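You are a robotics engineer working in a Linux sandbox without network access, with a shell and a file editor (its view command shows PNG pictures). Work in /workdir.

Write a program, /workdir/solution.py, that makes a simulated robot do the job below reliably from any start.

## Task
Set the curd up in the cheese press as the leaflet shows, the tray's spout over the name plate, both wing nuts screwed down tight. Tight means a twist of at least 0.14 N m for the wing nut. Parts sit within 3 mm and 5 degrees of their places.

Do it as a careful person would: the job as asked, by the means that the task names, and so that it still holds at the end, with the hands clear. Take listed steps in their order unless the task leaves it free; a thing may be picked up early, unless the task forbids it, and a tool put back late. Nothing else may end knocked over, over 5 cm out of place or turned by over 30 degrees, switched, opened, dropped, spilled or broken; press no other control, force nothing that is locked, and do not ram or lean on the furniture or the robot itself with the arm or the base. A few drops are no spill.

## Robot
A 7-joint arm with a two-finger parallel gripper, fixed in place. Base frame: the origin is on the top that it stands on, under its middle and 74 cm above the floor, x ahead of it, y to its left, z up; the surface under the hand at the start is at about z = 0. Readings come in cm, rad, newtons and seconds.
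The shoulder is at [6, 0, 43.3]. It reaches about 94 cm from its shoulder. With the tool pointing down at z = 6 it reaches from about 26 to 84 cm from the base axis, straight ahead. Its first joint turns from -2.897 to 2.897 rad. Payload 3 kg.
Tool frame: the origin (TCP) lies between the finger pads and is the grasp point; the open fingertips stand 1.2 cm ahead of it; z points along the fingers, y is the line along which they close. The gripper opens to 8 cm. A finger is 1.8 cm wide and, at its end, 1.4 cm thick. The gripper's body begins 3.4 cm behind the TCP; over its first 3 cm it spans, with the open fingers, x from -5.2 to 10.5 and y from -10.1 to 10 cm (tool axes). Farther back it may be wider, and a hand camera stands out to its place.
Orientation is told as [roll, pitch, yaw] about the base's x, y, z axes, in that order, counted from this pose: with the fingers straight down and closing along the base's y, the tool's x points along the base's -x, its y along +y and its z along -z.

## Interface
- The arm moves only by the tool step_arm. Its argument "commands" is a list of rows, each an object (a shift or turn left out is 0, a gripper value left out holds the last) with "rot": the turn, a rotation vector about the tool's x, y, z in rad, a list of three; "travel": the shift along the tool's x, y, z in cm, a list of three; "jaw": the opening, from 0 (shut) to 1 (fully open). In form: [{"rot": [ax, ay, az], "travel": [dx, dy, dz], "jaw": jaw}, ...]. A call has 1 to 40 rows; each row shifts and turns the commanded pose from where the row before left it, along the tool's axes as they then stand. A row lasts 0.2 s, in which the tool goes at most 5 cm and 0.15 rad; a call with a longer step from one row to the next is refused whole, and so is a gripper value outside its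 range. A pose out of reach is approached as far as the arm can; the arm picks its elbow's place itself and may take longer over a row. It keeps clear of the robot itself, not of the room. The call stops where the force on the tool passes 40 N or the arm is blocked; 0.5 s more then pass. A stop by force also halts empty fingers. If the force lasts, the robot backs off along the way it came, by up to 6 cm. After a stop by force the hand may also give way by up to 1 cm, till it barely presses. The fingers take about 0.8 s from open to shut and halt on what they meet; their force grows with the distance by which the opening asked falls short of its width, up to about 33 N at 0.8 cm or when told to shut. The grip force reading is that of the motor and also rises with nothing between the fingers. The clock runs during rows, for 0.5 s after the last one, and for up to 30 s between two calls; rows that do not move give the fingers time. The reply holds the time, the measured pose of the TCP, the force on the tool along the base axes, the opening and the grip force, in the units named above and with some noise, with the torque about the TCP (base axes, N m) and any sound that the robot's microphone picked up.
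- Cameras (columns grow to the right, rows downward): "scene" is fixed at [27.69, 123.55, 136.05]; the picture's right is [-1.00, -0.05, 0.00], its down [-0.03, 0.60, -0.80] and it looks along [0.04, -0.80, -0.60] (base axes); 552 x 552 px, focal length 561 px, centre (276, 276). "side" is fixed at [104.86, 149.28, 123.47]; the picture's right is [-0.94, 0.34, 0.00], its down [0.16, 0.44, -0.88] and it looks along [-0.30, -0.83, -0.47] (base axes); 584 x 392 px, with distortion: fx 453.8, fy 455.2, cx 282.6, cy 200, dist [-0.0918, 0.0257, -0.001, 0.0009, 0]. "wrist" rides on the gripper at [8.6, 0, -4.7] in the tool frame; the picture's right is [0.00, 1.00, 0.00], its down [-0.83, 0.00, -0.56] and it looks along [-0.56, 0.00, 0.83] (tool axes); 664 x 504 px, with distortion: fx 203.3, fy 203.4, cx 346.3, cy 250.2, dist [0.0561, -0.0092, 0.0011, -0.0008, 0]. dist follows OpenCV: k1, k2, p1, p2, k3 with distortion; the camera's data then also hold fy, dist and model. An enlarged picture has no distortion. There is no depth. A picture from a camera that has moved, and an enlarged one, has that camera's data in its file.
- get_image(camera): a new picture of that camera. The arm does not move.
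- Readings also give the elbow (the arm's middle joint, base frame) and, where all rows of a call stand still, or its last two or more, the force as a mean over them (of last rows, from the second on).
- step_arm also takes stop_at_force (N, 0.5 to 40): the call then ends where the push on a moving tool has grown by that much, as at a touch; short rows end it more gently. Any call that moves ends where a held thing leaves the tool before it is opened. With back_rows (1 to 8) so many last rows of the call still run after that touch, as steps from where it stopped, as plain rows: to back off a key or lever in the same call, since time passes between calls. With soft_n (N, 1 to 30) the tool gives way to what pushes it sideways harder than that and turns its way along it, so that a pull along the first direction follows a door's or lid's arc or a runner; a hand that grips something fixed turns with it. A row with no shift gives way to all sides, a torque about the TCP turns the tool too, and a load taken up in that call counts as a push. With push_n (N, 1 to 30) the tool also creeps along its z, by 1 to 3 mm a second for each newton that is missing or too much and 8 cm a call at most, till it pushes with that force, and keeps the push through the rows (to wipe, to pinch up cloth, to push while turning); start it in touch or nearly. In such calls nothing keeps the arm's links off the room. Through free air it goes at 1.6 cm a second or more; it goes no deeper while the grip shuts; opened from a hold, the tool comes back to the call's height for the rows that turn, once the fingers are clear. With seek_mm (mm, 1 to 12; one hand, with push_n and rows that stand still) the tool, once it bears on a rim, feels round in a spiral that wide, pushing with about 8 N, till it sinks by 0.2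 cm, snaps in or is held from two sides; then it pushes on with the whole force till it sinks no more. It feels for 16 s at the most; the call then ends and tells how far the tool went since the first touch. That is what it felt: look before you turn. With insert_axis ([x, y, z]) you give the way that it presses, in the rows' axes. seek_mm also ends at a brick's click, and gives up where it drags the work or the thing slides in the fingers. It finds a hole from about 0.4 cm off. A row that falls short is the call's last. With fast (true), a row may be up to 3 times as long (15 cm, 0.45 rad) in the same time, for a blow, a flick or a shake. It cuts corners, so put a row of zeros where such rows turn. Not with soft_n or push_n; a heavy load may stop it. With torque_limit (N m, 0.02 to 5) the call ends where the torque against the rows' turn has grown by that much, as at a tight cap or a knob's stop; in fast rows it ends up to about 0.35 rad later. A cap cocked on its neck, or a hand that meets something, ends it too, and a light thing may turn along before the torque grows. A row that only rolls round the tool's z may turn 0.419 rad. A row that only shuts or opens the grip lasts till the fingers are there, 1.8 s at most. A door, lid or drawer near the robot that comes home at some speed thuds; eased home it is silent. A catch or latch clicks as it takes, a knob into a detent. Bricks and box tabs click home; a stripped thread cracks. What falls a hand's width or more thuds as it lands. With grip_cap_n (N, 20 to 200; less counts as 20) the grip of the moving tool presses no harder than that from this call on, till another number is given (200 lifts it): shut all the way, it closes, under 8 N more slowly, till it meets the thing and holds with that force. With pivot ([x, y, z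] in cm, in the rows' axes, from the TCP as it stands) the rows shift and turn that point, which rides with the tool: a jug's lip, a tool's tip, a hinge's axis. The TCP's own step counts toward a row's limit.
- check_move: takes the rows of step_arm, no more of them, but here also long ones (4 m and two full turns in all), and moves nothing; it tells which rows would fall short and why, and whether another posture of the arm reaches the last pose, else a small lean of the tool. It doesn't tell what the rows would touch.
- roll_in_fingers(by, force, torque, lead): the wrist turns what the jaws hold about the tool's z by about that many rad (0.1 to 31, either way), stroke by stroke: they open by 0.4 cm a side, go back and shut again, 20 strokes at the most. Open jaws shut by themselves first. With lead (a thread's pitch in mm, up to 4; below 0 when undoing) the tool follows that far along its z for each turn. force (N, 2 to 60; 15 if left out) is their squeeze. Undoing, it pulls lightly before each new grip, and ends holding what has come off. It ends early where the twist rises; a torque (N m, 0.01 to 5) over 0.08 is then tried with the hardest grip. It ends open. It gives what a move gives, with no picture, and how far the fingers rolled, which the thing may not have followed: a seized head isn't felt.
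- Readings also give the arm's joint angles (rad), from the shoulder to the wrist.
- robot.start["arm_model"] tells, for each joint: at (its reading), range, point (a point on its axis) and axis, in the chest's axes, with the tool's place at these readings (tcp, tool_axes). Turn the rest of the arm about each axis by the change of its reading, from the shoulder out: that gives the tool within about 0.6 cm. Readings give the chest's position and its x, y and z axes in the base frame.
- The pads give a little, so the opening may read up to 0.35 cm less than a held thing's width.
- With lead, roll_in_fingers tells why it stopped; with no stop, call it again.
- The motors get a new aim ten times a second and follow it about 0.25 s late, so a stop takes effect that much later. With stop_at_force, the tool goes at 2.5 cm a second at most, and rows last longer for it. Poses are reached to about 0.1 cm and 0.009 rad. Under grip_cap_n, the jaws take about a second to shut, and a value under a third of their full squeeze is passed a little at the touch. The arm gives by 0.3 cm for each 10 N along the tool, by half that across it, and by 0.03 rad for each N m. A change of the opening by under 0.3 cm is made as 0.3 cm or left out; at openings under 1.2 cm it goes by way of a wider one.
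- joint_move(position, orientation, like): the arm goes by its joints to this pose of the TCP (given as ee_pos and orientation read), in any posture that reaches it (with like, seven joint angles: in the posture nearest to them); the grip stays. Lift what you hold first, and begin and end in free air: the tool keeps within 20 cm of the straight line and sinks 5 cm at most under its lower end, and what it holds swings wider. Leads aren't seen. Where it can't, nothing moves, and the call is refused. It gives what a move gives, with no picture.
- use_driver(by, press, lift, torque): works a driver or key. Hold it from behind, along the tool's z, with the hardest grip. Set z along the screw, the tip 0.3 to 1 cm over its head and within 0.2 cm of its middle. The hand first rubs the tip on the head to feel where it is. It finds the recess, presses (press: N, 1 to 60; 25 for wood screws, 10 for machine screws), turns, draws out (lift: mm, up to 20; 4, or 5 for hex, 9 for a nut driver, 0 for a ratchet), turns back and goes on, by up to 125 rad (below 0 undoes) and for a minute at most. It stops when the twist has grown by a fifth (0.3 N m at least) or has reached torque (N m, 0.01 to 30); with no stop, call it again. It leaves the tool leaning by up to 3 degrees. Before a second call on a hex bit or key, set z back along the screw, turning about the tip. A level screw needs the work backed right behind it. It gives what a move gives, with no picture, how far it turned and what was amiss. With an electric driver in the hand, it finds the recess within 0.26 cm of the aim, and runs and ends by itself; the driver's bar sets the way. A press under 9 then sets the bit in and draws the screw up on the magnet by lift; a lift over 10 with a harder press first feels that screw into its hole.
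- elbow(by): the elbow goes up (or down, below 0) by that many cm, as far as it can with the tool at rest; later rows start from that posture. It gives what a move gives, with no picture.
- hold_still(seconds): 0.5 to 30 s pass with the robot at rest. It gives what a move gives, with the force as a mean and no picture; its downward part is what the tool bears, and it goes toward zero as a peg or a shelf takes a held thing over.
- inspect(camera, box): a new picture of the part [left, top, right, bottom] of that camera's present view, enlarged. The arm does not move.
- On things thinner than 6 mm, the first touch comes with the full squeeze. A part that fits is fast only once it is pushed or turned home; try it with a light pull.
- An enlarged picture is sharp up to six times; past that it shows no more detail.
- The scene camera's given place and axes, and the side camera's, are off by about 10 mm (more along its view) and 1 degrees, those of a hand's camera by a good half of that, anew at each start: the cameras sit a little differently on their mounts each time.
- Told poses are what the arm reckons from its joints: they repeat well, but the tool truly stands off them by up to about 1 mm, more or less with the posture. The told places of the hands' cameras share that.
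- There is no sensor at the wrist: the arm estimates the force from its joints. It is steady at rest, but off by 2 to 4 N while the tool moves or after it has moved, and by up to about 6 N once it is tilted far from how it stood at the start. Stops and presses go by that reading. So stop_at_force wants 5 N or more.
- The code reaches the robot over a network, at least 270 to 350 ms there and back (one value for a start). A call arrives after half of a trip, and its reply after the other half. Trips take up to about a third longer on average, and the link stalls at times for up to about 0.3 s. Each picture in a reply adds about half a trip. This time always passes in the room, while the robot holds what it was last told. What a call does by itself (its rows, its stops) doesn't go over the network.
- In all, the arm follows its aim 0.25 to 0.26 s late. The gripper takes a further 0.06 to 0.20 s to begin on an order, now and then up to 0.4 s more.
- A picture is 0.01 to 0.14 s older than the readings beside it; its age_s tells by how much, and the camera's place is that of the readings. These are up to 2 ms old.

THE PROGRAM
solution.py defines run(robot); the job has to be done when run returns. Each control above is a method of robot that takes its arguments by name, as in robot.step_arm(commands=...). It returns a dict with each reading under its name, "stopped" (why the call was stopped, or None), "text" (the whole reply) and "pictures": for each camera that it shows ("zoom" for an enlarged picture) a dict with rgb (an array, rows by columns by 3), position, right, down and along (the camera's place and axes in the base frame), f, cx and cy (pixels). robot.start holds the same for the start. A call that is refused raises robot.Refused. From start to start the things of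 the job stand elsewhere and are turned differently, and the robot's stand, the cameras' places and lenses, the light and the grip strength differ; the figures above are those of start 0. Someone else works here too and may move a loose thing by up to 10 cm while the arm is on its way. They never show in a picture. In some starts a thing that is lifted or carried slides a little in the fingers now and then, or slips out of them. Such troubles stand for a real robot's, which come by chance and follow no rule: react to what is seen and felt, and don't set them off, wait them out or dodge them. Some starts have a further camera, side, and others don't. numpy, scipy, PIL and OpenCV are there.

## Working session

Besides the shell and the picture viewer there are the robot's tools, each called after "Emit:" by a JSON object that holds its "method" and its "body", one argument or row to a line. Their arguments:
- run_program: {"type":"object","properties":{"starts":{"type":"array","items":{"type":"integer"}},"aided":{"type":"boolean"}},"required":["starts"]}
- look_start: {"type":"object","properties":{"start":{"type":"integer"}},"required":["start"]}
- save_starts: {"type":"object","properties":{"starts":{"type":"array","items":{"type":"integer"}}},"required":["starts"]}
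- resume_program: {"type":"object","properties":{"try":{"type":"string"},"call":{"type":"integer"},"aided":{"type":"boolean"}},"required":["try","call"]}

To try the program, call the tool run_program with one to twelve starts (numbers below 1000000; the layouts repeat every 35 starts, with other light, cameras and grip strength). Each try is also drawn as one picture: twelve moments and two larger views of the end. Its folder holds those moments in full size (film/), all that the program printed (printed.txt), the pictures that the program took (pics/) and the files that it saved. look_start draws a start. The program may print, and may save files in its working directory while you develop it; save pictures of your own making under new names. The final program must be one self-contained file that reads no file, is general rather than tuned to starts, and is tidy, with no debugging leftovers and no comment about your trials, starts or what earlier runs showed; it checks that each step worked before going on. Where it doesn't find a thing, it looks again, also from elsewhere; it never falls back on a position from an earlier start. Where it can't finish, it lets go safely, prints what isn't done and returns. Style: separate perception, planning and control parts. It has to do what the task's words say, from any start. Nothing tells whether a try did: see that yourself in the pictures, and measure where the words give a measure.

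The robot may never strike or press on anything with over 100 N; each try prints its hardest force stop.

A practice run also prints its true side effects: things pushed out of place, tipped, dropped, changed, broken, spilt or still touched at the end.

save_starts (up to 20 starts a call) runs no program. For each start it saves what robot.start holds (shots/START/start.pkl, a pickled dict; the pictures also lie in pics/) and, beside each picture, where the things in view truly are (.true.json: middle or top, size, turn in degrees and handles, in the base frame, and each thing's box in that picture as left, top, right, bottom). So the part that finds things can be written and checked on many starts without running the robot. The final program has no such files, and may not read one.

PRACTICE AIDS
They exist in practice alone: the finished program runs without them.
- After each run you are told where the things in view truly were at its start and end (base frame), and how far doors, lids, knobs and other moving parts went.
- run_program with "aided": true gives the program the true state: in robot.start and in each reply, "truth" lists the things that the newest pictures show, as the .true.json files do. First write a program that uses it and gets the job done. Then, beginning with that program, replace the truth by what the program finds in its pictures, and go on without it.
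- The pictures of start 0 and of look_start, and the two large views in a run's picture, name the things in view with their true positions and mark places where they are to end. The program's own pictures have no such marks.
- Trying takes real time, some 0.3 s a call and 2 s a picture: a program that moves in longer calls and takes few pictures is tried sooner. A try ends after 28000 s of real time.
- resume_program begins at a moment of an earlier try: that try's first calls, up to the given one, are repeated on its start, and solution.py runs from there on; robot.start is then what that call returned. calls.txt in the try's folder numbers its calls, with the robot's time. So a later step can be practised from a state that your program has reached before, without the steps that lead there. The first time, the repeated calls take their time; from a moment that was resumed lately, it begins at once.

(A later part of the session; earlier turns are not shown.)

View /tmp/a.png

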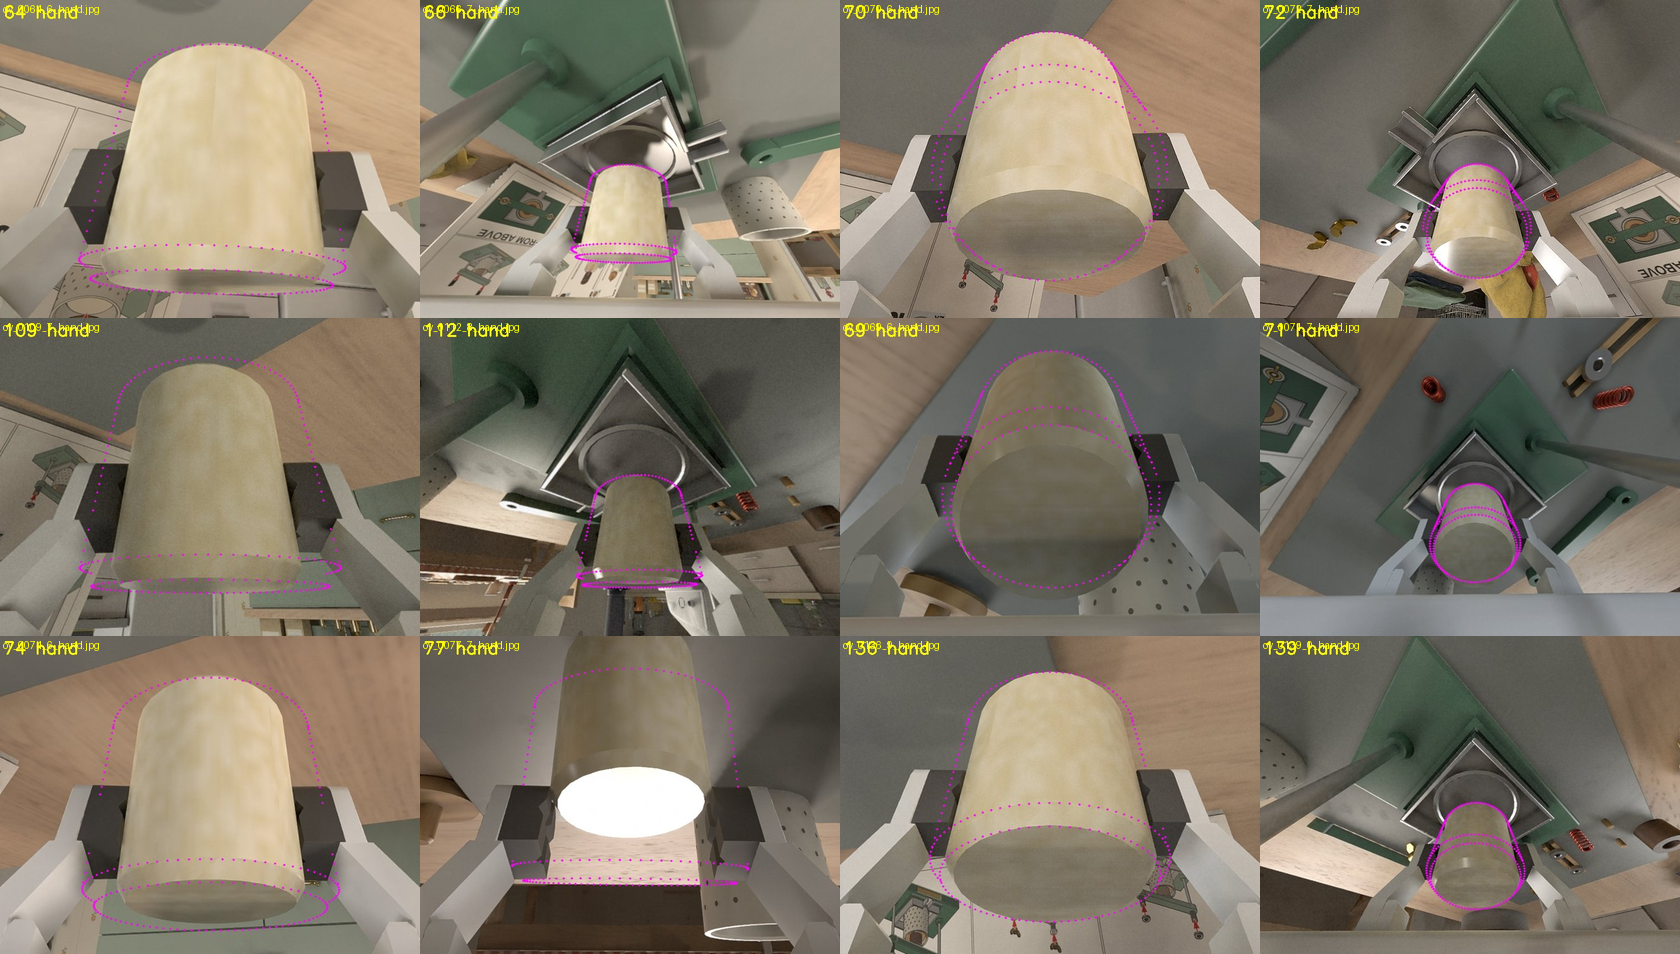

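```bash
cd /workdir && wc -l src/* && cat build.py && cat lg.sh && cat devhooks.py
```

```text
   344 src/a_geometry.py
   157 src/b_shapes.py
   167 src/b_z_kinds.py
   206 src/c_view.py
   393 src/d_search.py
   140 src/e_arm.py
   373 src/f_plan.py
   286 src/g_control.py
   250 src/h_job.py
   101 src/h_screw.py
   124 src/i_run.py
  2541 total
import sys,glob
s=''.join(open(f).read() for f in sorted(glob.glob('/workdir/src/[a-z]_*.py')))
a=sys.argv[1:]
if a[:1]!=['final']:
    s+=open('/workdir/devhooks.py').read()+f"RESUME = {('/workdir/'+a[0]) if a and a[0]!='-' else None!r}\n"
    if len(a)>1: s+=open(a[1]).read()
compile(s,'solution.py','exec'); open('/workdir/solution.py','w').write(s); print(s.count('\n'),'lines')
#!/bin/bash
# lg.sh run [from] [to] : compact log
awk -v a=${2:-0} -v b=${3:-99999} '{split($1,x,/[\[|]/); if (x[2]>=a && x[2]<=b) print}' runs/$1/log.txt | sed 's/  */ /g; s/\[ /[/g; s/|[0-9]*\]/]/' | cut -c1-${W:-150}


# ---- development hooks (not in the final build)
import pickle as _pk, time as _tm, os as _os, traceback as _tb
from PIL import Image as _Im, ImageDraw as _Dr
cv2.setNumThreads(1)
np.set_printoptions(precision=2, suppress=True, linewidth=200)
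_D = dict(n=0, calls=0, t=0.0, k=0)
_print = print
def print(*a):
    with open('log.txt', 'a') as f: _print(f"[{_D['calls']}|{_D['t']:.0f}]", *a, file=f)
class _Spy:
    def __init__(s, r): s.r = r; s.start = r.start; s.Refused = r.Refused
    def __getattr__(s, n):
        f = getattr(s.r, n)
        def g(**k):
            _D['calls'] += 1; r = f(**k); _D['t'] = r.get('time', _D['t'])
            if r.get('stopped'): print('     STOP', r['stopped'].split(';')[0].replace('stopped in ', '').replace('the force on the tool changed by as much as was asked', 'F')[:90], r.get('ee_pos'), r.get('contact_force'))
            _D['text'] = r.get('text', '')
            if 'gripper_force' in r: _D['gf'] = r['gripper_force']
            if r.get('sound') or r.get('sounds') or 'heard' in r.get('text', ''): print('     SOUND', [l for l in r['text'].split('\n') if 'sound' in l or 'heard' in l])
            if n == 'check_move' and 'short' in r['text']: print('     check', r['text'][:200])
            return r
        return g
def _ov(view, bodies, label, screens=()):
    im = np.ascontiguousarray((255 * np.clip(view.rgb / 255., 0, 1) ** .75).astype(np.uint8))
    for b, c in zip(bodies, [(255, 0, 255), (0, 255, 255)] * 9):
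        (P,), T, (vis,) = b.shape.edges(b.pose.local([view.eye.p])); W = b.pose(P[vis])
        for u in view.project(W[view.shows(W, screens)]): cv2.circle(im, (int(u[0] * 16), int(u[1] * 16)), 18, c, -1, cv2.LINE_AA, 4)
    cv2.putText(im, f"{_D['calls']} {label}", (5, 28), 0, .9, (255, 255, 0), 2); _D['k'] += 1
    _Im.fromarray(im).save(f"ov_{_D['calls']:04d}_{_D['k'] % 10}_{label.split()[0]}.jpg", quality=85)
def _dump(name, **k):
    def enc(v):
        if isinstance(v, View): return ('View', {a: enc(b) for a, b in v.__dict__.items() if a not in ('screens', 'rgb')}, cv2.imencode('.png', v.rgb)[1], v.opening)
        if isinstance(v, Part): return ('Part', v.kind.name, v.pose.p, v.pose.R)
        if isinstance(v, Body): return ('Body', [n for n, s in globals().items() if s is v.shape][0], v.pose.p, v.pose.R)
        if isinstance(v, Pose): return ('Pose', v.p, v.R)
        if isinstance(v, list): return [enc(x) for x in v]
        return v
    _pk.dump({a: enc(b) for a, b in k.items()}, open(name, 'wb'))
def _dec(v):
    if isinstance(v, list): return [_dec(x) for x in v]
    if isinstance(v, tuple) and v and isinstance(v[0], str):
        if v[0] == 'Pose': return Pose(*v[1:])
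        if v[0] == 'Part': return Part([s.kind for s in LEAFLET_STEPS if s.kind.name == v[1]][0], Pose(*v[2:]))
        if v[0] == 'Body': return Body(globals()[v[1]], Pose(*v[2:]))
        if v[0] == 'View':
            w = View.__new__(View); w.__dict__.update({a: _dec(b) for a, b in v[1].items()}); w.rgb = cv2.imdecode(v[2], 1)
            w.screens = [Body(hand_shape(round(v[3], 1)), w.tool)]; return w
    return v
def _state(job):
    S = job.scene
    return dict(press=S.press, board=S.board, leaflets=S.leaflets, cloth=cv2.imencode('.png', np.uint8(S.cloth.heights * 20))[1], centre=S.cloth.centre, loose=S.loose,
                seated=[[LEAFLET_STEPS.index(s), p] for s, p in S.seated.items()], mount=job.arm.mount, grey=job.grey)
def _scene(d):
    S = Scene(d['press']); S.board, S.leaflets, S.loose = d['board'], d['leaflets'], d['loose']; S.cloth = Relief(d['centre']); S.cloth.heights[:] = cv2.imdecode(d['cloth'], 0) / 20
    S.seated = {LEAFLET_STEPS[i]: p for i, p in d['seated']}; S.update(); return S
def _load(f): return {a: _dec(b) for a, b in _pk.load(open(f, 'rb')).items()}
def _desc(job, p):
    B = job.scene.press.pose; return f"{p.kind.name} at {B.local(p.middle)} axis {B.R.T @ p.pose.axis}"
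def _wrap(owner, name):
    def deco(f):
        old = owner[name] if isinstance(owner, dict) else getattr(owner, name)
        new = lambda *a, **k: f(old, *a, **k)
        owner.__setitem__(name, new) if isinstance(owner, dict) else setattr(owner, name, new)
    return deco
@_wrap(View, '__init__')
def _(old, s, pic, tcp, opening, *a): s.opening = opening; old(s, pic, tcp, opening, *a)
@_wrap(Rover, 'look')
def _(old, s, *a, **k): v = old(s, *a, **k); _D['views'] = _D.get('views', [])[-5:] + [v]; return v
@_wrap(Rover, 'survey')
def _(old, s, *a, **k):
    old(s, *a, **k); print('SURVEY', [f"{p.kind.name[:3]}{s.scene.press.pose.local(p.middle)[:2].round()}" for p in s.scene.loose])
    _dump(f"survey_{_D['calls']}.pkl", views=_D['views'], **_state(s))
@_wrap(Rover, 'measure_press')
def _(old, s):
    old(s); P = s.scene.press; print('press', P.pose.p, round(rotvec(P.pose.R)[2] / DEG, 2), round(support(P, _D['views'][-2:], s.scene.stack, .4), 2))
@_wrap(Rover, 'examine')
def _(old, s, rough):
    try: p, views = old(s, rough)
    except Setback:
        _dump(f"exam_{_D['calls']}.pkl", views=_D['views'][-3:], part=rough, **_state(s)); _ov(_D['views'][-1], [rough], 'notfound'); raise
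    _dump(f"exam_{_D['calls']}.pkl", views=views, part=p, **_state(s))
    print(' exam', _desc(s, p), [round(float(likeness(p, [v], s.scene.screens)), 2) for v in views]); _ov(views[-1], [p], 'exam'); return p, views
@_wrap(Planner, 'transfer')
def _(old, s, part, step, *a):
    t = _tm.process_time(); r = old(s, part, step, *a)
    if r.pick: print(f"  plan seat={r.to_seat} {r.pick.cost:.1f}+{r.put.cost:.1f} tilt {angle(r.pick.tool.axis, -Z) / DEG:.0f}>{angle(r.put.tool.axis, -Z) / DEG:.0f} lean {angle(r.put.part.axis, Z) / DEG:.0f} grip {r.pick.grip.tool.p} w {r.pick.grip.width:.1f} cpu {_tm.process_time() - t:.0f}")
    return r
@_wrap(globals(), 'in_hand')
def _(old, e, view):
    sc, p = old(e, view); d = p.pose.twist_from(e.pose); T = view.tool.R.T
    print(f"  hand {sc:.2f} d {T @ (p.middle - e.middle)} rot {(T @ d[3:] / DEG).round(1)} w {view.opening}"); _ov(view, [p], 'hand')
    _dump(f"hand_{_D['calls']}.pkl", view=view, expected=e, part=p); return sc, p
@_wrap(Handler, 'sight_seat')
def _(old, s, step):
    a = seat_of(step, s.scene.press); g = s.guide_for(step)[0]; r = old(s, step); print('  seat shift', r.p - a.p)
    _dump(f"seat_{_D['calls']}.pkl", view=_D['views'][-1], guide=g, held=s.held, **_state(s))
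    if g.shape is not PRESS: _ov(_D['views'][-1], [g.placed(Pose(np.r_[r.p[:2], g.pose.p[2]], g.pose.R))], 'guide')
    return r
@_wrap(Handler, 'lower')
def _(old, s, tool, entry, drop):
    r = old(s, tool, entry, drop); print('  lower', r, s.arm.tool.p - tool.p, 'drop', round(drop, 2), 'F', s.arm.force); return r
@_wrap(Handler, 'look_at_seat')
def _(old, s, step, R):
    sc, p, views = old(s, step, R); _ov(views[-1], [p], 'seated', s.scene.screens); _dump(f"check_{_D['calls']}.pkl", views=views, part=p, **_state(s))
    print(f"  seat check {step.kind.name}: {sc:.2f} off {p.pose.p - seat_of(step, s.scene.press).p} tilt {angle(p.pose.axis, Z) / DEG:.1f}", 'ok' if sits_in_place(step, p, s.scene.press) else 'BAD'); return sc, p, views
@_wrap(Handler, 'close_on')
def _(old, s, kind, w):
    r = old(s, kind, w)
    if kind.soft or not r: print('  close', r, w, s.arm.width, s.arm.grip_force)
    return r
@_wrap(Arm, 'seek_down')
def _(old, s):
    a = s.tool.p; old(s); print('  SEEK', s.tool.p - a, _D['text'].split('\n')[0][:200])
@_wrap(Screwer, 'start_thread')
def _(old, s):
    z = s.arm.tool.p[2]; r = old(s); print('  thread', r, round(s.arm.tool.p[2] - z, 2), s.arm.force, s.arm.torque); return r
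@_wrap(Screwer, 'measure_nut')
def _(old, s, step):
    a = s.nut_on(step)
    try: old(s, step)
    finally: _dump(f"nut_{_D['calls']}.pkl", views=_D['views'][-2:], part=a, **_state(s))
    b = s.nut_on(step); print(f"  nut {step.side} z {b.pose.p[2]:.2f} d {b.pose.p - a.pose.p} dyaw {((heading(b.pose.R) - heading(a.pose.R)) / DEG + 90) % 180 - 90:.0f} sup {support(b, _D['views'][-2:], (), .4):.2f} q {s.arm.joints}"); _ov(_D['views'][-1], [b], 'nut')
@_wrap(Screwer, 'stroke')
def _(old, s, step, pace):
    _D['loaded'] = []; r = old(s, step, pace)
    if r or len(_D['loaded']) > 2: print(f"   stroke {step.side} z {s.nut_on(step).pose.p[2]:.2f} {r} left {s.stroke_left(s.nut_on(step)) / DEG:.0f} T/w/gf {' '.join(_D['loaded'])}")
    return r
@_wrap(Arm, 'roll')
def _(old, s, *a, **k):
    r = old(s, *a, **k); _D.setdefault('loaded', []).append(f"{s.torque[2]}/{s.width}/{_D['gf']}"); return r
@_wrap(Job, 'carry_out')
def _(old, s, step, tight=False):
    if step not in s.scene.seated or tight: _dump(f"state_{_D['calls']}.pkl", **_state(s)); print('STEP', step.kind.name, step.side, 'tight' * tight, f'cpu {_tm.process_time():.0f}')
    old(s, step, tight)
@_wrap(Job, 'prepare')
def _(old, s):
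    if not RESUME: return old(s)
    d = _load(RESUME); s.scene = _scene(d); s.planner = Planner(s.kinematics, s.scene); s.arm.mount, s.grey = d['mount'], d['grey']
@_wrap(globals(), 'run')
def _(old, robot):
    r = _Spy(robot)
    if RESUME:
        _D['calls'] = int(RESUME.split('_')[-1][:-4]); f = _os.path.dirname(RESUME) + '/start.pkl'
        st = _pk.load(open(f if _os.path.exists(f) else '/workdir/shots/%d/start.pkl' % (int(RESUME.split('start')[1].split('/')[0]) % 35), 'rb'))
        r.start = {**st, **robot.start, 'pictures': st['pictures'], 'chest position': st['chest position'], 'chest axes': st['chest axes']}
    _pk.dump({**r.start, 'pictures': {'wrist': r.start['pictures']['wrist']}}, open('start.pkl', 'wb'))
    try: old(r)
    except Exception as e: print(_tb.format_exc()[-1200:]); _print(repr(e))
    print('END cpu', round(_tm.process_time()))
```

```bash
cd /workdir && cat src/a_geometry.py src/b_shapes.py src/b_z_kinds.py
```

```text
"""Sets the curd up in the cheese press as the leaflet shows.

Lengths are in cm and angles in rad. The file has five parts: geometry, the shapes
of the things, perception, planning and control.
"""
import collections
import copy
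import dataclasses
import functools
import itertools

import cv2
import numpy as np
from scipy import ndimage
from scipy.spatial import ConvexHull
from scipy.spatial.transform import Rotation

# ======================================================================================
# Geometry
# ======================================================================================

X, Y, Z = np.eye(3)
DEG = np.pi / 180
FINGERS_DOWN = np.diag([-1.0, 1.0, -1.0])


def unit(v):
    v = np.asarray(v, float)
    return v / np.maximum(np.linalg.norm(v, axis=-1, keepdims=True), 1e-12)


def turn(rotvec):
    return cv2.Rodrigues(np.asarray(rotvec, float))[0]


def rotvec(matrix):
    return Rotation.from_matrix(matrix).as_rotvec()


def angle(a, b):
    return float(np.arctan2(np.linalg.norm(np.cross(a, b)), np.dot(a, b)))


def swing(a, b):
    """The smallest rotation that takes direction a to direction b."""
    axis = np.cross(a, b)
    if np.linalg.norm(axis) < 1e-9:
        axis = np.cross(a, X if abs(a[0]) < 0.9 else Y)
    return turn(unit(axis) * angle(a, b))


def heading(R):
    return np.arctan2(R[1, 0], R[0, 0])


def tool_axes(yaw, tilt=0.0):
    """Fingers down, turned by yaw, then tilted about the line along which they close.

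    A positive tilt raises the hand's camera.
    """
    return turn(Z * yaw) @ FINGERS_DOWN @ turn(Y * tilt)


def yaws(count, whole=2 * np.pi):
    return np.array([turn(Z * whole * k / count) for k in range(count)])


class Pose:
    def __init__(self, p=(0.0, 0.0, 0.0), R=None):
        self.p = np.array(p, float)
        self.R = np.eye(3) if R is None else np.array(R, float)

    def __matmul__(self, other):
        return Pose(self.p + self.R @ other.p, self.R @ other.R)

    def __call__(self, points):
        return np.asarray(points, float) @ self.R.T + self.p

    def local(self, points):
        return (np.asarray(points, float) - self.p) @ self.R

    def inv(self):
        return Pose(-self.p @ self.R, self.R.T)

    def shifted(self, by):
        return Pose(self.p + by, self.R)

    def nudged(self, twist):
        """Shifted by twist[:3] and turned about its own origin by twist[3:] (outer axes)."""
        return Pose(self.p + twist[:3], turn(twist[3:]) @ self.R)

    def twist_from(self, other):
        return np.r_[self.p - other.p, rotvec(self.R @ other.R.T)]

    def towards(self, other, share):
        return self.nudged(share * other.twist_from(self))

    @property
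    def axis(self):
        return self.R[:, 2]


class Tube:
    """An upright cylinder, with a bore if one is given."""

    def __init__(self, radius, bottom, top, bore=0.0, at=(0.0, 0.0)):
        self.radius, self.bottom, self.top, self.bore = radius, bottom, top, bore
        self.at = np.array(at, float)
        a = np.linspace(0, 2 * np.pi, 24, endpoint=False)
        rim = self.at + radius * np.c_[np.cos(a), np.sin(a)]
        self.corners = np.vstack([np.c_[rim, np.full(len(a), z)] for z in (bottom, top)])

    def distance(self, points):
        r = np.linalg.norm(points[..., :2] - self.at, axis=-1)
        side = np.maximum(r - self.radius, self.bore - r) if self.bore else r - self.radius
        end = np.maximum(points[..., 2] - self.top, self.bottom - points[..., 2])
        outside = np.hypot(np.maximum(side, 0), np.maximum(end, 0))
        return outside + np.minimum(np.maximum(side, end), 0)

    def entry(self, points, ray, skin):
        """How many lengths of each ray lie between its point and the solid under its skin."""
        dz = np.where(np.abs(ray[:, 2]) < 1e-9, 1e-9, ray[:, 2])
        t0, t1 = (self.bottom + skin - points[:, 2]) / dz, (self.top - skin - points[:, 2]) / dz
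        enter, leave = self._crossing(points, ray, self.radius - skin)
        enter = np.maximum(np.maximum(enter, np.minimum(t0, t1)), 0)
        leave = np.minimum(leave, np.maximum(t0, t1))
        if self.bore:
            bore_in, bore_out = self._crossing(points, ray, self.bore + skin)
            enter = np.where((bore_in <= enter) & (enter < bore_out), bore_out, enter)
        return np.where(enter < leave, enter, np.inf)

    def _crossing(self, points, ray, radius):
        q = points[:, :2] - self.at
        a = (ray[:, :2] ** 2).sum(1) + 1e-12
        b = (q * ray[:, :2]).sum(1)
        root = np.sqrt(np.maximum(b * b - a * ((q ** 2).sum(1) - radius ** 2), 0))
        return (-b - root) / a, (-b + root) / a


class Hull:
    """The convex body spanned by some corners."""

    def __init__(self, corners):
        self.corners = np.array(corners, float)
        self.planes = np.unique(ConvexHull(self.corners).equations.round(6), axis=0)

    def distance(self, points):
        return (points @ self.planes[:, :3].T + self.planes[:, 3]).max(-1)

    def entry(self, points, ray, skin):
        height = points @ self.planes[:, :3].T + self.planes[:, 3] + skin
        rate = ray @ self.planes[:, :3].T
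        rate = np.where(np.abs(rate) < 1e-9, 1e-9, rate)
        t = -height / rate
        enter = np.maximum(np.where(rate < 0, t, 0).max(1), 0)
        return np.where(enter < np.where(rate > 0, t, np.inf).min(1), enter, np.inf)


def box(xs, ys, zs):
    return Hull(list(itertools.product(xs, ys, zs)))


def loop(corners):
    return list(zip(corners, list(corners[1:]) + [corners[0]]))


def rectangle(half_x, half_y, z):
    return loop([(-half_x, -half_y, z), (half_x, -half_y, z),
                 (half_x, half_y, z), (-half_x, half_y, z)])


def surface_points(solids, spacing):
    points = []
    for solid in solids:
        hull = ConvexHull(solid.corners)
        for a, b, c in hull.points[hull.simplices]:
            n = int(np.ceil(max(np.linalg.norm(e) for e in (b - a, c - b, a - c)) / spacing))
            i, j = np.triu_indices(n + 1)
            points.append(a + np.outer(i / n, b - a) + np.outer(1 - j / n, c - a))
    points = np.vstack(points)
    points = points[np.unique((points / spacing).round(), axis=0, return_index=True)[1]]
    return np.vstack([points] + [solid.corners for solid in solids])


class Shape:
    """A thing's solid pieces, and the edges by which a picture shows it.

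    lines are pairs of ends; rings are (radius, z, x, y); walls are upright cylinders
    (radius, bottom, top, x, y), whose outline depends on where they are seen from.
    A coil has no steady edges, and is known by the outline of its colour alone.
    """

    def __init__(self, solids, lines=(), rings=(), walls=(), step=0.2, coil=False):
        self.solids, self.step, self.coil = solids, step, coil
        points, tangents = [np.zeros((0, 3))], [np.zeros((0, 3))]
        for a, b in np.array(lines, float).reshape(-1, 2, 3):
            shares = self._shares(np.linalg.norm(b - a))
            points.append(a + shares[:, None] * (b - a))
            tangents.append(np.tile(unit(b - a), (len(shares), 1)))
        for radius, z, x, y in rings:
            a = 2 * np.pi * self._shares(2 * np.pi * radius, least=12)
            points.append(np.c_[x + radius * np.cos(a), y + radius * np.sin(a), z + 0 * a])
            tangents.append(np.c_[-np.sin(a), np.cos(a), 0 * a])
        self.points, self.tangents = np.vstack(points), np.vstack(tangents)
        self.walls = np.array([(x, y, bottom + share * (top - bottom), radius, side)
                               for radius, bottom, top, x, y in walls for side in (-1, 1)
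                               for share in self._shares(top - bottom)]).reshape(-1, 5)
        self.corners = np.vstack([s.corners for s in solids])
        self.middle = (self.corners.min(0) + self.corners.max(0)) / 2
        self.reach = np.linalg.norm(self.corners - self.middle, axis=1).max()

    def _shares(self, length, least=1):
        count = max(least, int(round(length / self.step)))
        return (np.arange(count) + 0.5) / count

    def distance(self, points):
        return np.min([s.distance(points) for s in self.solids], axis=0)

    def entry(self, points, rays, skin=0.015):
        return np.min([s.entry(points, rays, skin) for s in self.solids], axis=0)

    def filling(self):
        """Points spread through the solids."""
        low, high = self.corners.min(0), self.corners.max(0)
        points = np.random.default_rng(0).uniform(low, high, (2000, 3))
        return points[self.distance(points) < -0.08][:40]

    def skin(self):
        """Points spread over the solids."""
        return surface_points(self.solids, 0.8)

    def edges(self, eyes, every=1):
        """For each eye: points along the edges, their directions, and which of them it sees."""
        walls, count = self.walls[::every], len(eyes)
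        toward = eyes[:, None, :2] - walls[:, :2]
        a = np.arctan2(toward[..., 1], toward[..., 0]) + walls[:, 4] * np.arccos(np.minimum(
            walls[:, 3] / np.maximum(np.linalg.norm(toward, axis=-1), 1e-6), 1))
        outline = walls[:, :3] + walls[:, 3:4] * np.stack([np.cos(a), np.sin(a), 0 * a], -1)
        points = np.concatenate([np.tile(self.points[::every], (count, 1, 1)), outline], 1)
        tangents = np.vstack([self.tangents[::every], np.tile(Z, (len(walls), 1))])
        flat, rays = points.reshape(-1, 3), (eyes[:, None] - points).reshape(-1, 3)
        seen = self.entry(flat, rays) > 1
        if self.coil:
            seen &= self.entry(flat, -rays) > 1
        return points, tangents, seen.reshape(count, -1)


class Body:
    """A shape at a pose."""

    def __init__(self, shape, pose):
        self.shape, self.pose = shape, pose

    @property
    def middle(self):
        return self.pose(self.shape.middle)

    def distance(self, points):
        return self.shape.distance(self.pose.local(points))

    def hides(self, points, eye, skin=-0.03):
        points = self.pose.local(points)
        return self.shape.entry(points, self.pose.local(eye) - points, skin) < 1

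    @property
    def corners(self):
        return self.pose(self.shape.corners)

    def placed(self, pose):
        body = copy.copy(self)
        body.pose = pose
        return body

    def turned(self, rotation):
        """The body turned about its middle (outer axes)."""
        R = rotation @ self.pose.R
        return self.placed(Pose(self.middle - R @ self.shape.middle, R))


class Relief:
    """How high things stand over the table, as a grid round a centre."""

    CELL, HALF = 0.125, (480, 420)

    def __init__(self, centre):
        self.centre = centre
        self.heights = np.zeros((2 * self.HALF[0], 2 * self.HALF[1]), np.float32)

    def with_bodies(self, bodies, heights=0.0):
        relief = Relief(self.centre)
        np.maximum(self.heights, heights, out=relief.heights)
        for body in bodies:
            for solid in body.shape.solids:
                corners = body.pose(solid.corners)
                cells = self.cells(corners)
                low, high = np.maximum(cells.min(0) - 1, 0), cells.max(0) + 2
                window = relief.heights[low[0]:high[0], low[1]:high[1]]
                above = self.places(np.argwhere(np.ones(window.shape)) + low, 60.0)
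                down = np.tile(-body.pose.R[2], (len(above), 1))
                top = 60.0 - solid.entry(body.pose.local(above), down, 0.0)
                np.maximum(window, top.reshape(window.shape), out=window)
        return relief

    def cells(self, points):
        cells = self.centre.local(points)[..., :2] / self.CELL + self.HALF
        return np.clip(cells, 0, np.array(self.heights.shape) - 1).astype(np.int32)

    def places(self, cells, z):
        local = (cells + 0.5 - self.HALF) * self.CELL
        return self.centre(np.concatenate([local, np.full_like(local[..., :1], z)], -1))

    def under(self, points):
        cells = self.cells(points)
        return self.heights[cells[..., 0], cells[..., 1]]

    def landing(self, origin, ray, over):
        """Where a downward ray first comes within over of the top."""
        points = origin + np.arange(4, 150, 0.2)[:, None] * ray
        return points[np.argmax(points[:, 2] - over <= self.under(points))]

    def widened(self):
        """(margin, heights) with everything grown sideways by rising margins."""
        levels, heights = [(0.0, self.heights)], self.heights
        for step in range(1, 13):
            kernel = cv2.MORPH_RECT if step % 2 else cv2.MORPH_CROSS
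            heights = cv2.dilate(heights, cv2.getStructuringElement(kernel, (3, 3)))
            if step in (1, 2, 4, 7, 12):
                levels.append((step * self.CELL, heights))
        return levels

    def gaps(self, points):
        """For sets of points, the least height over each widened top."""
        index = self.cells(points) @ np.array([self.heights.shape[1], 1], np.int32)
        return [(points[..., 2] - heights.take(index)).min(-1) for _, heights in self.widened]

    def clearance(self, points):
        """How far sets of points keep from everything. Room underneath counts double."""
        margins = [margin for margin, _ in self.widened]
        least = [np.maximum(margin, 2 * gap)
                 for margin, gap in zip([-np.inf] + margins, self.gaps(points))]
        return np.minimum(np.min(least, axis=0), margins[-1])

# ======================================================================================
# The shapes of the things. A part's origin is the middle of its underside, z its axis.
# The press's origin is on the table under its middle, x toward a post, the name plate
# at -y.
# ======================================================================================

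SIDES = (-1, 1)
BOARD_TOP, BED_TOP, RAIL_TOP = 1.2, 3.6, 2.0
POST_X, POST_RADIUS, POST_TOP, THREAD_FOOT = 8.5, 0.395, 18.3, 15.4
THREAD_PITCH = 0.125


def round_part(radius, height, bore=0.0, mouth=0.0, step=0.1):
    rings = [(r, z, 0, 0) for r in (radius, mouth) if r for z in (0, height)]
    return Shape([Tube(radius, 0, height, bore)], rings=rings,
                 walls=[(radius, 0, height, 0, 0)], step=step)


def tray_shapes():
    """The whole tray, and the tray as its spout alone shows it."""
    out, inner, high, gap, lip, end, low, floor = 5.0, 4.72, 2.18, 0.79, 1.1, 7.4, 1.7, 0.45
    solids = [box((-out, out), (-out, out), (0, floor)), box((-out, out), (inner, out), (0, high)),
              Tube(4.2, 0, 0.78, 3.85), box((-lip, lip), (-end, -out), (0, floor))]
    spout, walls = [((-gap, -end, floor), (gap, -end, floor))], []
    for s in SIDES:
        solids += [box((s * inner, s * out), (-out, out), (0, high)),
                   box((s * gap, s * out), (-out, -inner), (0, high)),
                   box((s * gap, s * lip), (-end, -out), (0, low))]
        spout += [((s * w, -out, z), (s * w, -end, z))
                  for w, z in ((gap, low), (lip, low), (gap, floor))]
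        for w in (out, inner):
            walls += [((0, w, high), (s * w, w, high)), ((s * w, w, high), (s * w, -w, high)),
                      ((s * w, -w, high), (s * gap, -w, high))]
    rings = [(3.76, 0.64, 0, 0), (3.92, 0.8, 0, 0), (4.24, 0.8, 0, 0)]
    return Shape(solids, walls + spout, rings, step=0.25), Shape(solids, spout, step=0.12)


def crossbar_shape():
    half, high, boss = 1.2, 1.4, 1.4
    solids = [box((-7.6, 7.6), (-half, half), (0.05, high - 0.05))]
    solids += [Tube(boss, 0, high, 0.46, (s * POST_X, 0)) for s in SIDES]
    lines = [((-7.6, s * half, z), (7.6, s * half, z)) for s in SIDES for z in (0.07, high - 0.07)]
    rings = [(r, z, s * POST_X, 0) for s in SIDES for r in (boss, 0.54) for z in (0, high)]
    return Shape(solids, lines, rings, [(boss, 0, high, s * POST_X, 0) for s in SIDES])


def wing_nut_shape():
    radius, high, half = 0.825, 1.2, 0.178
    wing = [(0.7, 0.2), (1.5, 0.5), (2.1, 1.4), (2.0, 2.1), (1.3, 2.1), (0.7, 1.25)]
    solids, lines = [Tube(radius, 0, high, 0.42)], []
    for s in SIDES:
        solids.append(Hull([(s * x, t * half, z) for x, z in wing for t in SIDES]))
        lines += [((s * a[0], t * half, a[1]), (s * b[0], t * half, b[1]))
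                  for a, b in zip(wing, wing[1:]) for t in SIDES]
        lines += [((s * x, -half, z), (s * x, half, z)) for x, z in wing[1:5]]
    rings = [(r, z, 0, 0) for r in (radius, 0.48) for z in (0, high)]
    return Shape(solids, lines, rings, [(radius, 0, high, 0, 0)], step=0.08)


def press_shape():
    out, inner, rim = 5.7, 5.07, 4.11
    solids = [box((-11, 11), (-6.5, 6.5), (BOARD_TOP, BED_TOP - 0.1))]
    for s in SIDES:
        solids += [box((-out, out), (s * inner, s * out), (BED_TOP - 0.1, rim - 0.1)),
                   box((s * inner, s * out), (-out, out), (BED_TOP - 0.1, rim - 0.1)),
                   Tube(POST_RADIUS, BED_TOP, POST_TOP - 0.1, at=(s * POST_X, 0)),
                   Tube(0.95, BED_TOP, BED_TOP + 0.8, at=(s * POST_X, 0))]
    lines = (rectangle(out, out, rim) + rectangle(5.27, 5.27, rim) + rectangle(out, out, BED_TOP)
             + rectangle(inner, inner, BED_TOP) + rectangle(10.92, 6.42, BED_TOP - 0.08))
    walls = [(POST_RADIUS, BED_TOP + 1.2, POST_TOP - 0.2, s * POST_X, 0) for s in SIDES]
    rings = [(POST_RADIUS, THREAD_FOOT, s * POST_X, 0) for s in SIDES]
    return Shape(solids, lines, rings, walls, step=0.3)


def board_shape():
    solids = [box((-34, 34), (-18, 14), (0, BOARD_TOP)),
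              box((14.5, 26.5), (0, 2), (BOARD_TOP, RAIL_TOP))]
    solids += [Tube(0.36, BOARD_TOP, 2.5, at=(x, 9)) for x in (16, 22)]
    corners = [(-33.95, -17.95), (33.95, -17.95), (33.95, 13.95), (-33.95, 13.95)]
    return Shape(solids, loop([(x, y, BOARD_TOP) for x, y in corners]), step=1.0)


def leaflet_shape():
    """A card that leans back from its foot, the middle of which is the origin."""
    face = [(-21, 0, 0), (21, 0, 0), (21, 9.6, 26.5), (-21, 9.6, 26.5)]
    return Shape([Hull(face + [(-21, 19.3, 0), (21, 19.3, 0)])], loop(face), step=1.0)


TRAY, SPOUT = tray_shapes()
CURD = Shape([Tube(2.9, 0.3, 4.5), Tube(2.6, 0, 4.8)], walls=[(2.9, 0.3, 4.5, 0, 0)],
             rings=[(2.9, 0.3, 0, 0), (2.9, 4.5, 0, 0), (2.59, 4.8, 0, 0)])
MOULD = round_part(3.695, 6.6, bore=3.22, mouth=3.35, step=0.25)
FOLLOWER = Shape([Tube(3.08, 0.17, 1.0), Tube(2.9, 0, 1.0), Tube(0.8, 1.0, 3.1)],
                 rings=[(3.08, 0.17, 0, 0), (3.08, 1.0, 0, 0), (0.8, 1.0, 0, 0), (0.6, 3.2, 0, 0)],
                 walls=[(3.08, 0.17, 1.0, 0, 0), (0.8, 1.0, 3.0, 0, 0)], step=0.15)
BLOCK = round_part(1.895, 2.8, bore=0.86, mouth=0.93)
CROSSBAR = crossbar_shape()
SPRING = Shape([Tube(0.79, 0.1, 2.7), Tube(0.68, 0, 2.8)], walls=[(0.79, 0.2, 2.6, 0, 0)],
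               rings=[(0.79, 0.07, 0, 0), (0.79, 2.73, 0, 0)], step=0.08, coil=True)
WASHER = round_part(1.2, 0.5, bore=0.44, mouth=0.53, step=0.08)
WING_NUT = wing_nut_shape()
PRESS = press_shape()
POST_TIP = Shape([Tube(POST_RADIUS, -4.5, -0.13)], rings=[(0.27, 0, 0, 0)],
                 walls=[(POST_RADIUS, -4.5, -0.2, 0, 0)], step=0.06)
POST_PAIR = Shape([Tube(POST_RADIUS, -9, -0.13, at=(s * POST_X, 0)) for s in SIDES],
                  rings=[(0.27, 0, s * POST_X, 0) for s in SIDES],
                  walls=[(POST_RADIUS, -9, -0.2, s * POST_X, 0) for s in SIDES], step=0.1)
BOARD = board_shape()
LEAFLET = leaflet_shape()
ROBOT_STAND = Shape([box((-30, 14.7), (-13.1, 21.7), (6.4, 10)), Tube(8.5, 10, 50, at=(6, 0))])

FINGERTIP_Z, FULL_OPENING = 1.2, 8.0


def finger_solids(opening):
    solids = []
    for s in SIDES:
        y = s * opening / 2
        pad = [(x, y + s * d, z) for d in (0, 1.4) for w, z in ((0.89, -0.47), (0.89, 0.95),
                                                                 (0.65, FINGERTIP_Z))
               for x in (-w, w)]
        shank = [(x, y + s * d, z) for w, ds, z in ((0.89, (0.8, 1.4), -0.45),
                                                    (1.05, (1.9, 2.6), -2.3))
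                 for x in (-w, w) for d in ds]
        root = box((-1.05, 1.05), (y + s * 1.2, y + s * 2.6), (-3.5, -2.3))
        solids += [Hull(pad), Hull(shank), root]
    return solids


def hand_solids():
    lens = Pose([8.85, 0, -6.35], turn(Y * -34 * DEG))
    return [Hull([(x, y, z) for w, z in ((1.9, -3.4), (2.4, -10.5))
                  for x in (-w, w) for y in (-10.2, 10.2)]),
            box((-5.25, -2.0), (-1.75, 1.75), (-8.1, -4.4)),
            Hull(lens(list(itertools.product((-1.25, 1.25), repeat=3)))),
            Hull([(x, y, z + d) for x, z in ((2.5, -10), (8, -7))
                  for y in (-0.6, 0.6) for d in (-0.7, 0.7)]),
            Tube(3.3, -10.5, -8.8), Tube(4.6, -27, -10.3),
            box((-2.5, 2.5), (-10, 10), (-15.5, -10.5))]


@functools.lru_cache(maxsize=None)
def hand_shape(opening):
    return Shape(finger_solids(opening) + hand_solids()[:2])


def open_fingers_shape(sides):
    """The edges that the hand's camera sees of the fully open fingers."""
    edges = [((0.849, 0.963, -0.38), (0.839, 0.968, 0.95)), ((0.8, 0.823, -0.489), (-0.9, 0.821, -0.49)),
             ((0.847, 1.461, -0.39), (0.832, 1.457, 0.95)), ((0.695, 0.15, 1.178), (0.72, 1.25, 1.174)),
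             ((-0.935, 0.1, -0.434), (-0.941, 0.72, -0.447)), ((0.826, 0.1, -0.439), (0.834, 0.75, -0.447)),
             ((-0.951, 0.855, -0.565), (-1.056, 1.574, -1.809)),
             ((0.848, 1.566, -0.444), (1.004, 2.231, -1.683)),
             ((0.865, 0.851, -0.56), (0.953, 1.588, -1.807))]
    cores = [box((-0.7, 0.7), (s * 4.1, s * 5.3), (-0.3, 1.0)) for s in sides]
    return Shape(cores, [(np.array(e) + 4 * Y) * (1, s, 1) for e in edges for s in sides], step=0.06)


def attitudes(*sets):
    """Rotations from sets of (headings, over how many degrees, tilt about x)."""
    return np.vstack([yaws(count, whole * DEG) @ turn(X * tilt * DEG)
                      for count, whole, tilt in sets])


@dataclasses.dataclass(eq=False)
class Grip:
    """A way to hold a part: the tool's pose on it, the width held and a cost to rank it by.

    A final grip will do for setting the part into the press; others only for laying it anew.
    """
    tool: Pose
    width: float
    cost: float
    final: bool

    @property
    def opening(self):
        return min(self.width + 1.3, FULL_OPENING)

    @property
    def release(self):
        return min(self.width + 1.0, FULL_OPENING)


def grips(point, heading, width, tilts, depths, cost=0.0, final=True, roll=0):
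    """Grips that have a point of the part between the pads, depths ahead of the TCP."""
    return [Grip(Pose(np.array(point) - depth * R[:, 2], R), width,
                 cost + 0.5 * (tilt * DEG) ** 2 + 1.2 * (depth - 0.3) ** 2, final)
            for tilt in tilts for depth in depths
            for R in [tool_axes(heading * DEG, tilt * DEG) @ turn(X * roll * DEG)]]


@dataclasses.dataclass(eq=False)
class Kind:
    """What is known of a sort of part.

    colours: (mean, spread) of log red over green, log blue over green and log brightness,
        all against the grey board.
    attitudes: how it may lie.
    seat: the height of its underside in the finished press.
    entry: the height at which its guide begins.
    proud: how far over its seat a touch may stop it, once it is in its guide.
    seeks_below: up to how far over its seat it may be pressed to feel for the way in.
    circles: radii by which it shows where its colour does not.
    turns: how many times a turn about its axis gives the same shape; 0 if it is round.
    reversible: its two ends are alike.
    usual_lean: how far (degrees) from upright it is likely to be found.
    settles: the lean (degrees) at which it may be let go on the board.
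    drop: how far over its seat it may be let go.
    soft: it takes no hard grip.
    """
    name: str
    shape: Shape
    colours: list
    attitudes: np.ndarray
    grips: list
    seat: float
    entry: float
    proud: float = 0.6
    seeks_below: float = np.inf
    circles: tuple = ()
    turns: int = 0
    reversible: bool = True
    usual_lean: float = 135.0
    settles: float = 0.0
    drop: float = 0.0
    soft: bool = False


class Part(Body):
    def __init__(self, kind, pose):
        super().__init__(kind.shape, pose)
        self.kind = kind


UPRIGHT, LYING = (1, 360, 0), (16, 180, 90)
LEANING = (UPRIGHT, (8, 360, 11), (12, 360, 22))
ALL_TILTS = range(-90, 91, 15)
STEEL = ((0.03, 0.03, 0.1), (0.09, 0.09, 0.7))
YELLOW = [((0.2, -0.8, 0.1), (0.13, 0.3, 0.7))]
GREEN = [((-0.27, -0.14, 0.0), (0.11, 0.12, 0.6))]
PAPER = [((0.05, -0.03, 0.65), (0.06, 0.07, 0.35))]


def tray_grips():
    wall = 4.86
    places = [(x, wall, 0) for x in (0, -2.4, 2.4)] + [(x, -wall, 0) for x in (-2.6, 2.6)]
    places += [(s * wall, y, 90) for s in SIDES for y in (0, -3.2, 3.2)]
    return [grip for x, y, heading in places for flip in (0, 180)
            for grip in grips((x, y, 1.5), heading + flip, 0.27, (-20, -10, 0, 10, 20),
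                              (0.55, 0.75), 0.1 * min(abs(x), abs(y)))]


def crossbar_grips():
    square = [grip for x in (0, 1.5, 3, -1.5, -3)
              for grip in grips((x, 0, 0.8), 0, 2.4, (-10, 0, 10, 20), (0.4, 0.65, 0.9),
                                0.1 * x ** 2)]
    outer = [grip for x in (2, 3.5, 5, 6, -2, -3.5, -5, -6)
             for grip in grips((x, 0, 0.8), 0, 2.4, (-25, 0, 30, 45), (0.45, 0.7), 0.1 * x ** 2,
                               final=False)]
    askew = [grip for roll in (-24, -12, 12, 24) for x in (0, 2, -2)
             for grip in grips((x, 0, 0.7), 0, 2.65, (0,), (0.5, 0.7, 0.9), abs(roll) / 30,
                               final=False, roll=roll)]
    return square + outer + askew


def wing_nut_grips():
    by_wings = [grip for skew in (0, -7, 7)
                for grip in grips((0, 0, 1.55), 90 + skew, 4.2, range(-165, 166, 5),
                                  (0.25, 0.45, 0.65), abs(skew) / 30, final=False)]
    return grips((0, 0, 0.7), 0, 1.65, (-10, 0, 10), (0.7, 0.85)) + by_wings


TRAY_KIND = Kind(
    "tray", TRAY, [STEEL], attitudes((72, 360, 0)), tray_grips(),
    seat=3.7, entry=4.11, proud=0.35, circles=(3.8, 4.2), turns=1, reversible=False)
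CURD_KIND = Kind(
    "curd", CURD, [((0.06, -0.12, 0.7), (0.05, 0.06, 0.3))], attitudes(*LEANING, LYING),
    grips((0, 0, 3.0), 0, 5.8, ALL_TILTS, (0.3,))
    + grips((0, 0, 3.6), 0, 5.8, ALL_TILTS, (0.3,), 0.2),
    seat=4.1, entry=4.4, proud=0.4, seeks_below=0.0, usual_lean=40, settles=15, soft=True)
MOULD_KIND = Kind(
    "mould", MOULD, [((0.05, -0.01, 0.5), (0.07, 0.06, 0.35))], attitudes(*LEANING, LYING),
    grips((0, 0, 5.0), 0, 7.39, ALL_TILTS, (0.3,))
    + grips((0, 0, 5.7), 0, 7.39, ALL_TILTS, (0.3,), 0.2),
    seat=4.1, entry=8.9, proud=0.25, seeks_below=1.0, usual_lean=40, settles=15)
FOLLOWER_KIND = Kind(
    "follower", FOLLOWER, [((0.27, -0.31, 0.12), (0.07, 0.08, 0.3))],
    attitudes(*LEANING, (16, 360, 137)),
    grips((0, 0, 2.1), 0, 1.6, range(-30, 31, 10), (0.4, 0.6, 0.8))
    + grips((0, 0, 0.55), 0, 6.16, range(-180, 180, 15), (0.0, 0.6), 0.5, final=False),
    seat=8.9, entry=10.7, reversible=False, usual_lean=40, settles=60, drop=0.5)
BLOCK_KIND = Kind(
    "block", BLOCK, [((0.27, -0.14, -0.5), (0.07, 0.08, 0.3))], attitudes(*LEANING, LYING),
    grips((0, 0, 1.9), 0, 3.79, ALL_TILTS, (0.3, 0.6))
    + grips((0, 0, 1.4), 0, 3.79, ALL_TILTS, (0.3,), 0.1),
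    seat=9.9, entry=12.1, settles=20, drop=1.0)
CROSSBAR_KIND = Kind(
    "crossbar", CROSSBAR,
    [((-0.27, -0.12, -0.1), (0.1, 0.08, 0.4)), ((-0.06, -0.02, 0.55), (0.05, 0.06, 0.25))],
    attitudes((60, 180, 0), (120, 360, 28)), crossbar_grips(),
    seat=12.7, entry=POST_TOP, turns=2, settles=20)
SPRING_KIND = Kind(
    "spring", SPRING, [((0.95, -0.17, -0.6), (0.3, 0.15, 0.6))], attitudes(UPRIGHT, LYING),
    grips((0, 0, 1.9), 0, 1.6, ALL_TILTS, (0.3, 0.55, 0.75))
    + grips((0, 0, 1.4), 0, 1.6, ALL_TILTS, (0.3, 0.55, 0.75), 0.1),
    seat=14.1, entry=POST_TOP, settles=12, drop=1.0)
WASHER_KIND = Kind(
    "washer", WASHER, [STEEL], attitudes(UPRIGHT),
    grips((0, 0, 0.25), 0, 2.4, (-10, 0, 10), (0.45, 0.65, 0.85, 1.05)),
    seat=16.9, entry=POST_TOP, circles=(0.5, 1.2), drop=0.5)
NUT_KIND = Kind(
    "wing nut", WING_NUT, [((0.28, -0.85, -0.35), (0.1, 0.22, 0.6))],
    attitudes((12, 180, 0), (12, 180, 180), (24, 360, 90), (24, 360, 65), (24, 360, 115)),
    wing_nut_grips(),
    seat=POST_TOP - 0.2, entry=POST_TOP, proud=0.45, turns=2, reversible=False, settles=24)

Step = collections.namedtuple("Step", "kind side")
LEAFLET_STEPS = (
    [Step(kind, 0) for kind in (TRAY_KIND, CURD_KIND, MOULD_KIND, FOLLOWER_KIND, BLOCK_KIND,
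                                CROSSBAR_KIND)]
    + [Step(kind, side) for kind in (SPRING_KIND, WASHER_KIND, NUT_KIND) for side in SIDES])
NUT_STEPS = LEAFLET_STEPS[-2:]
```

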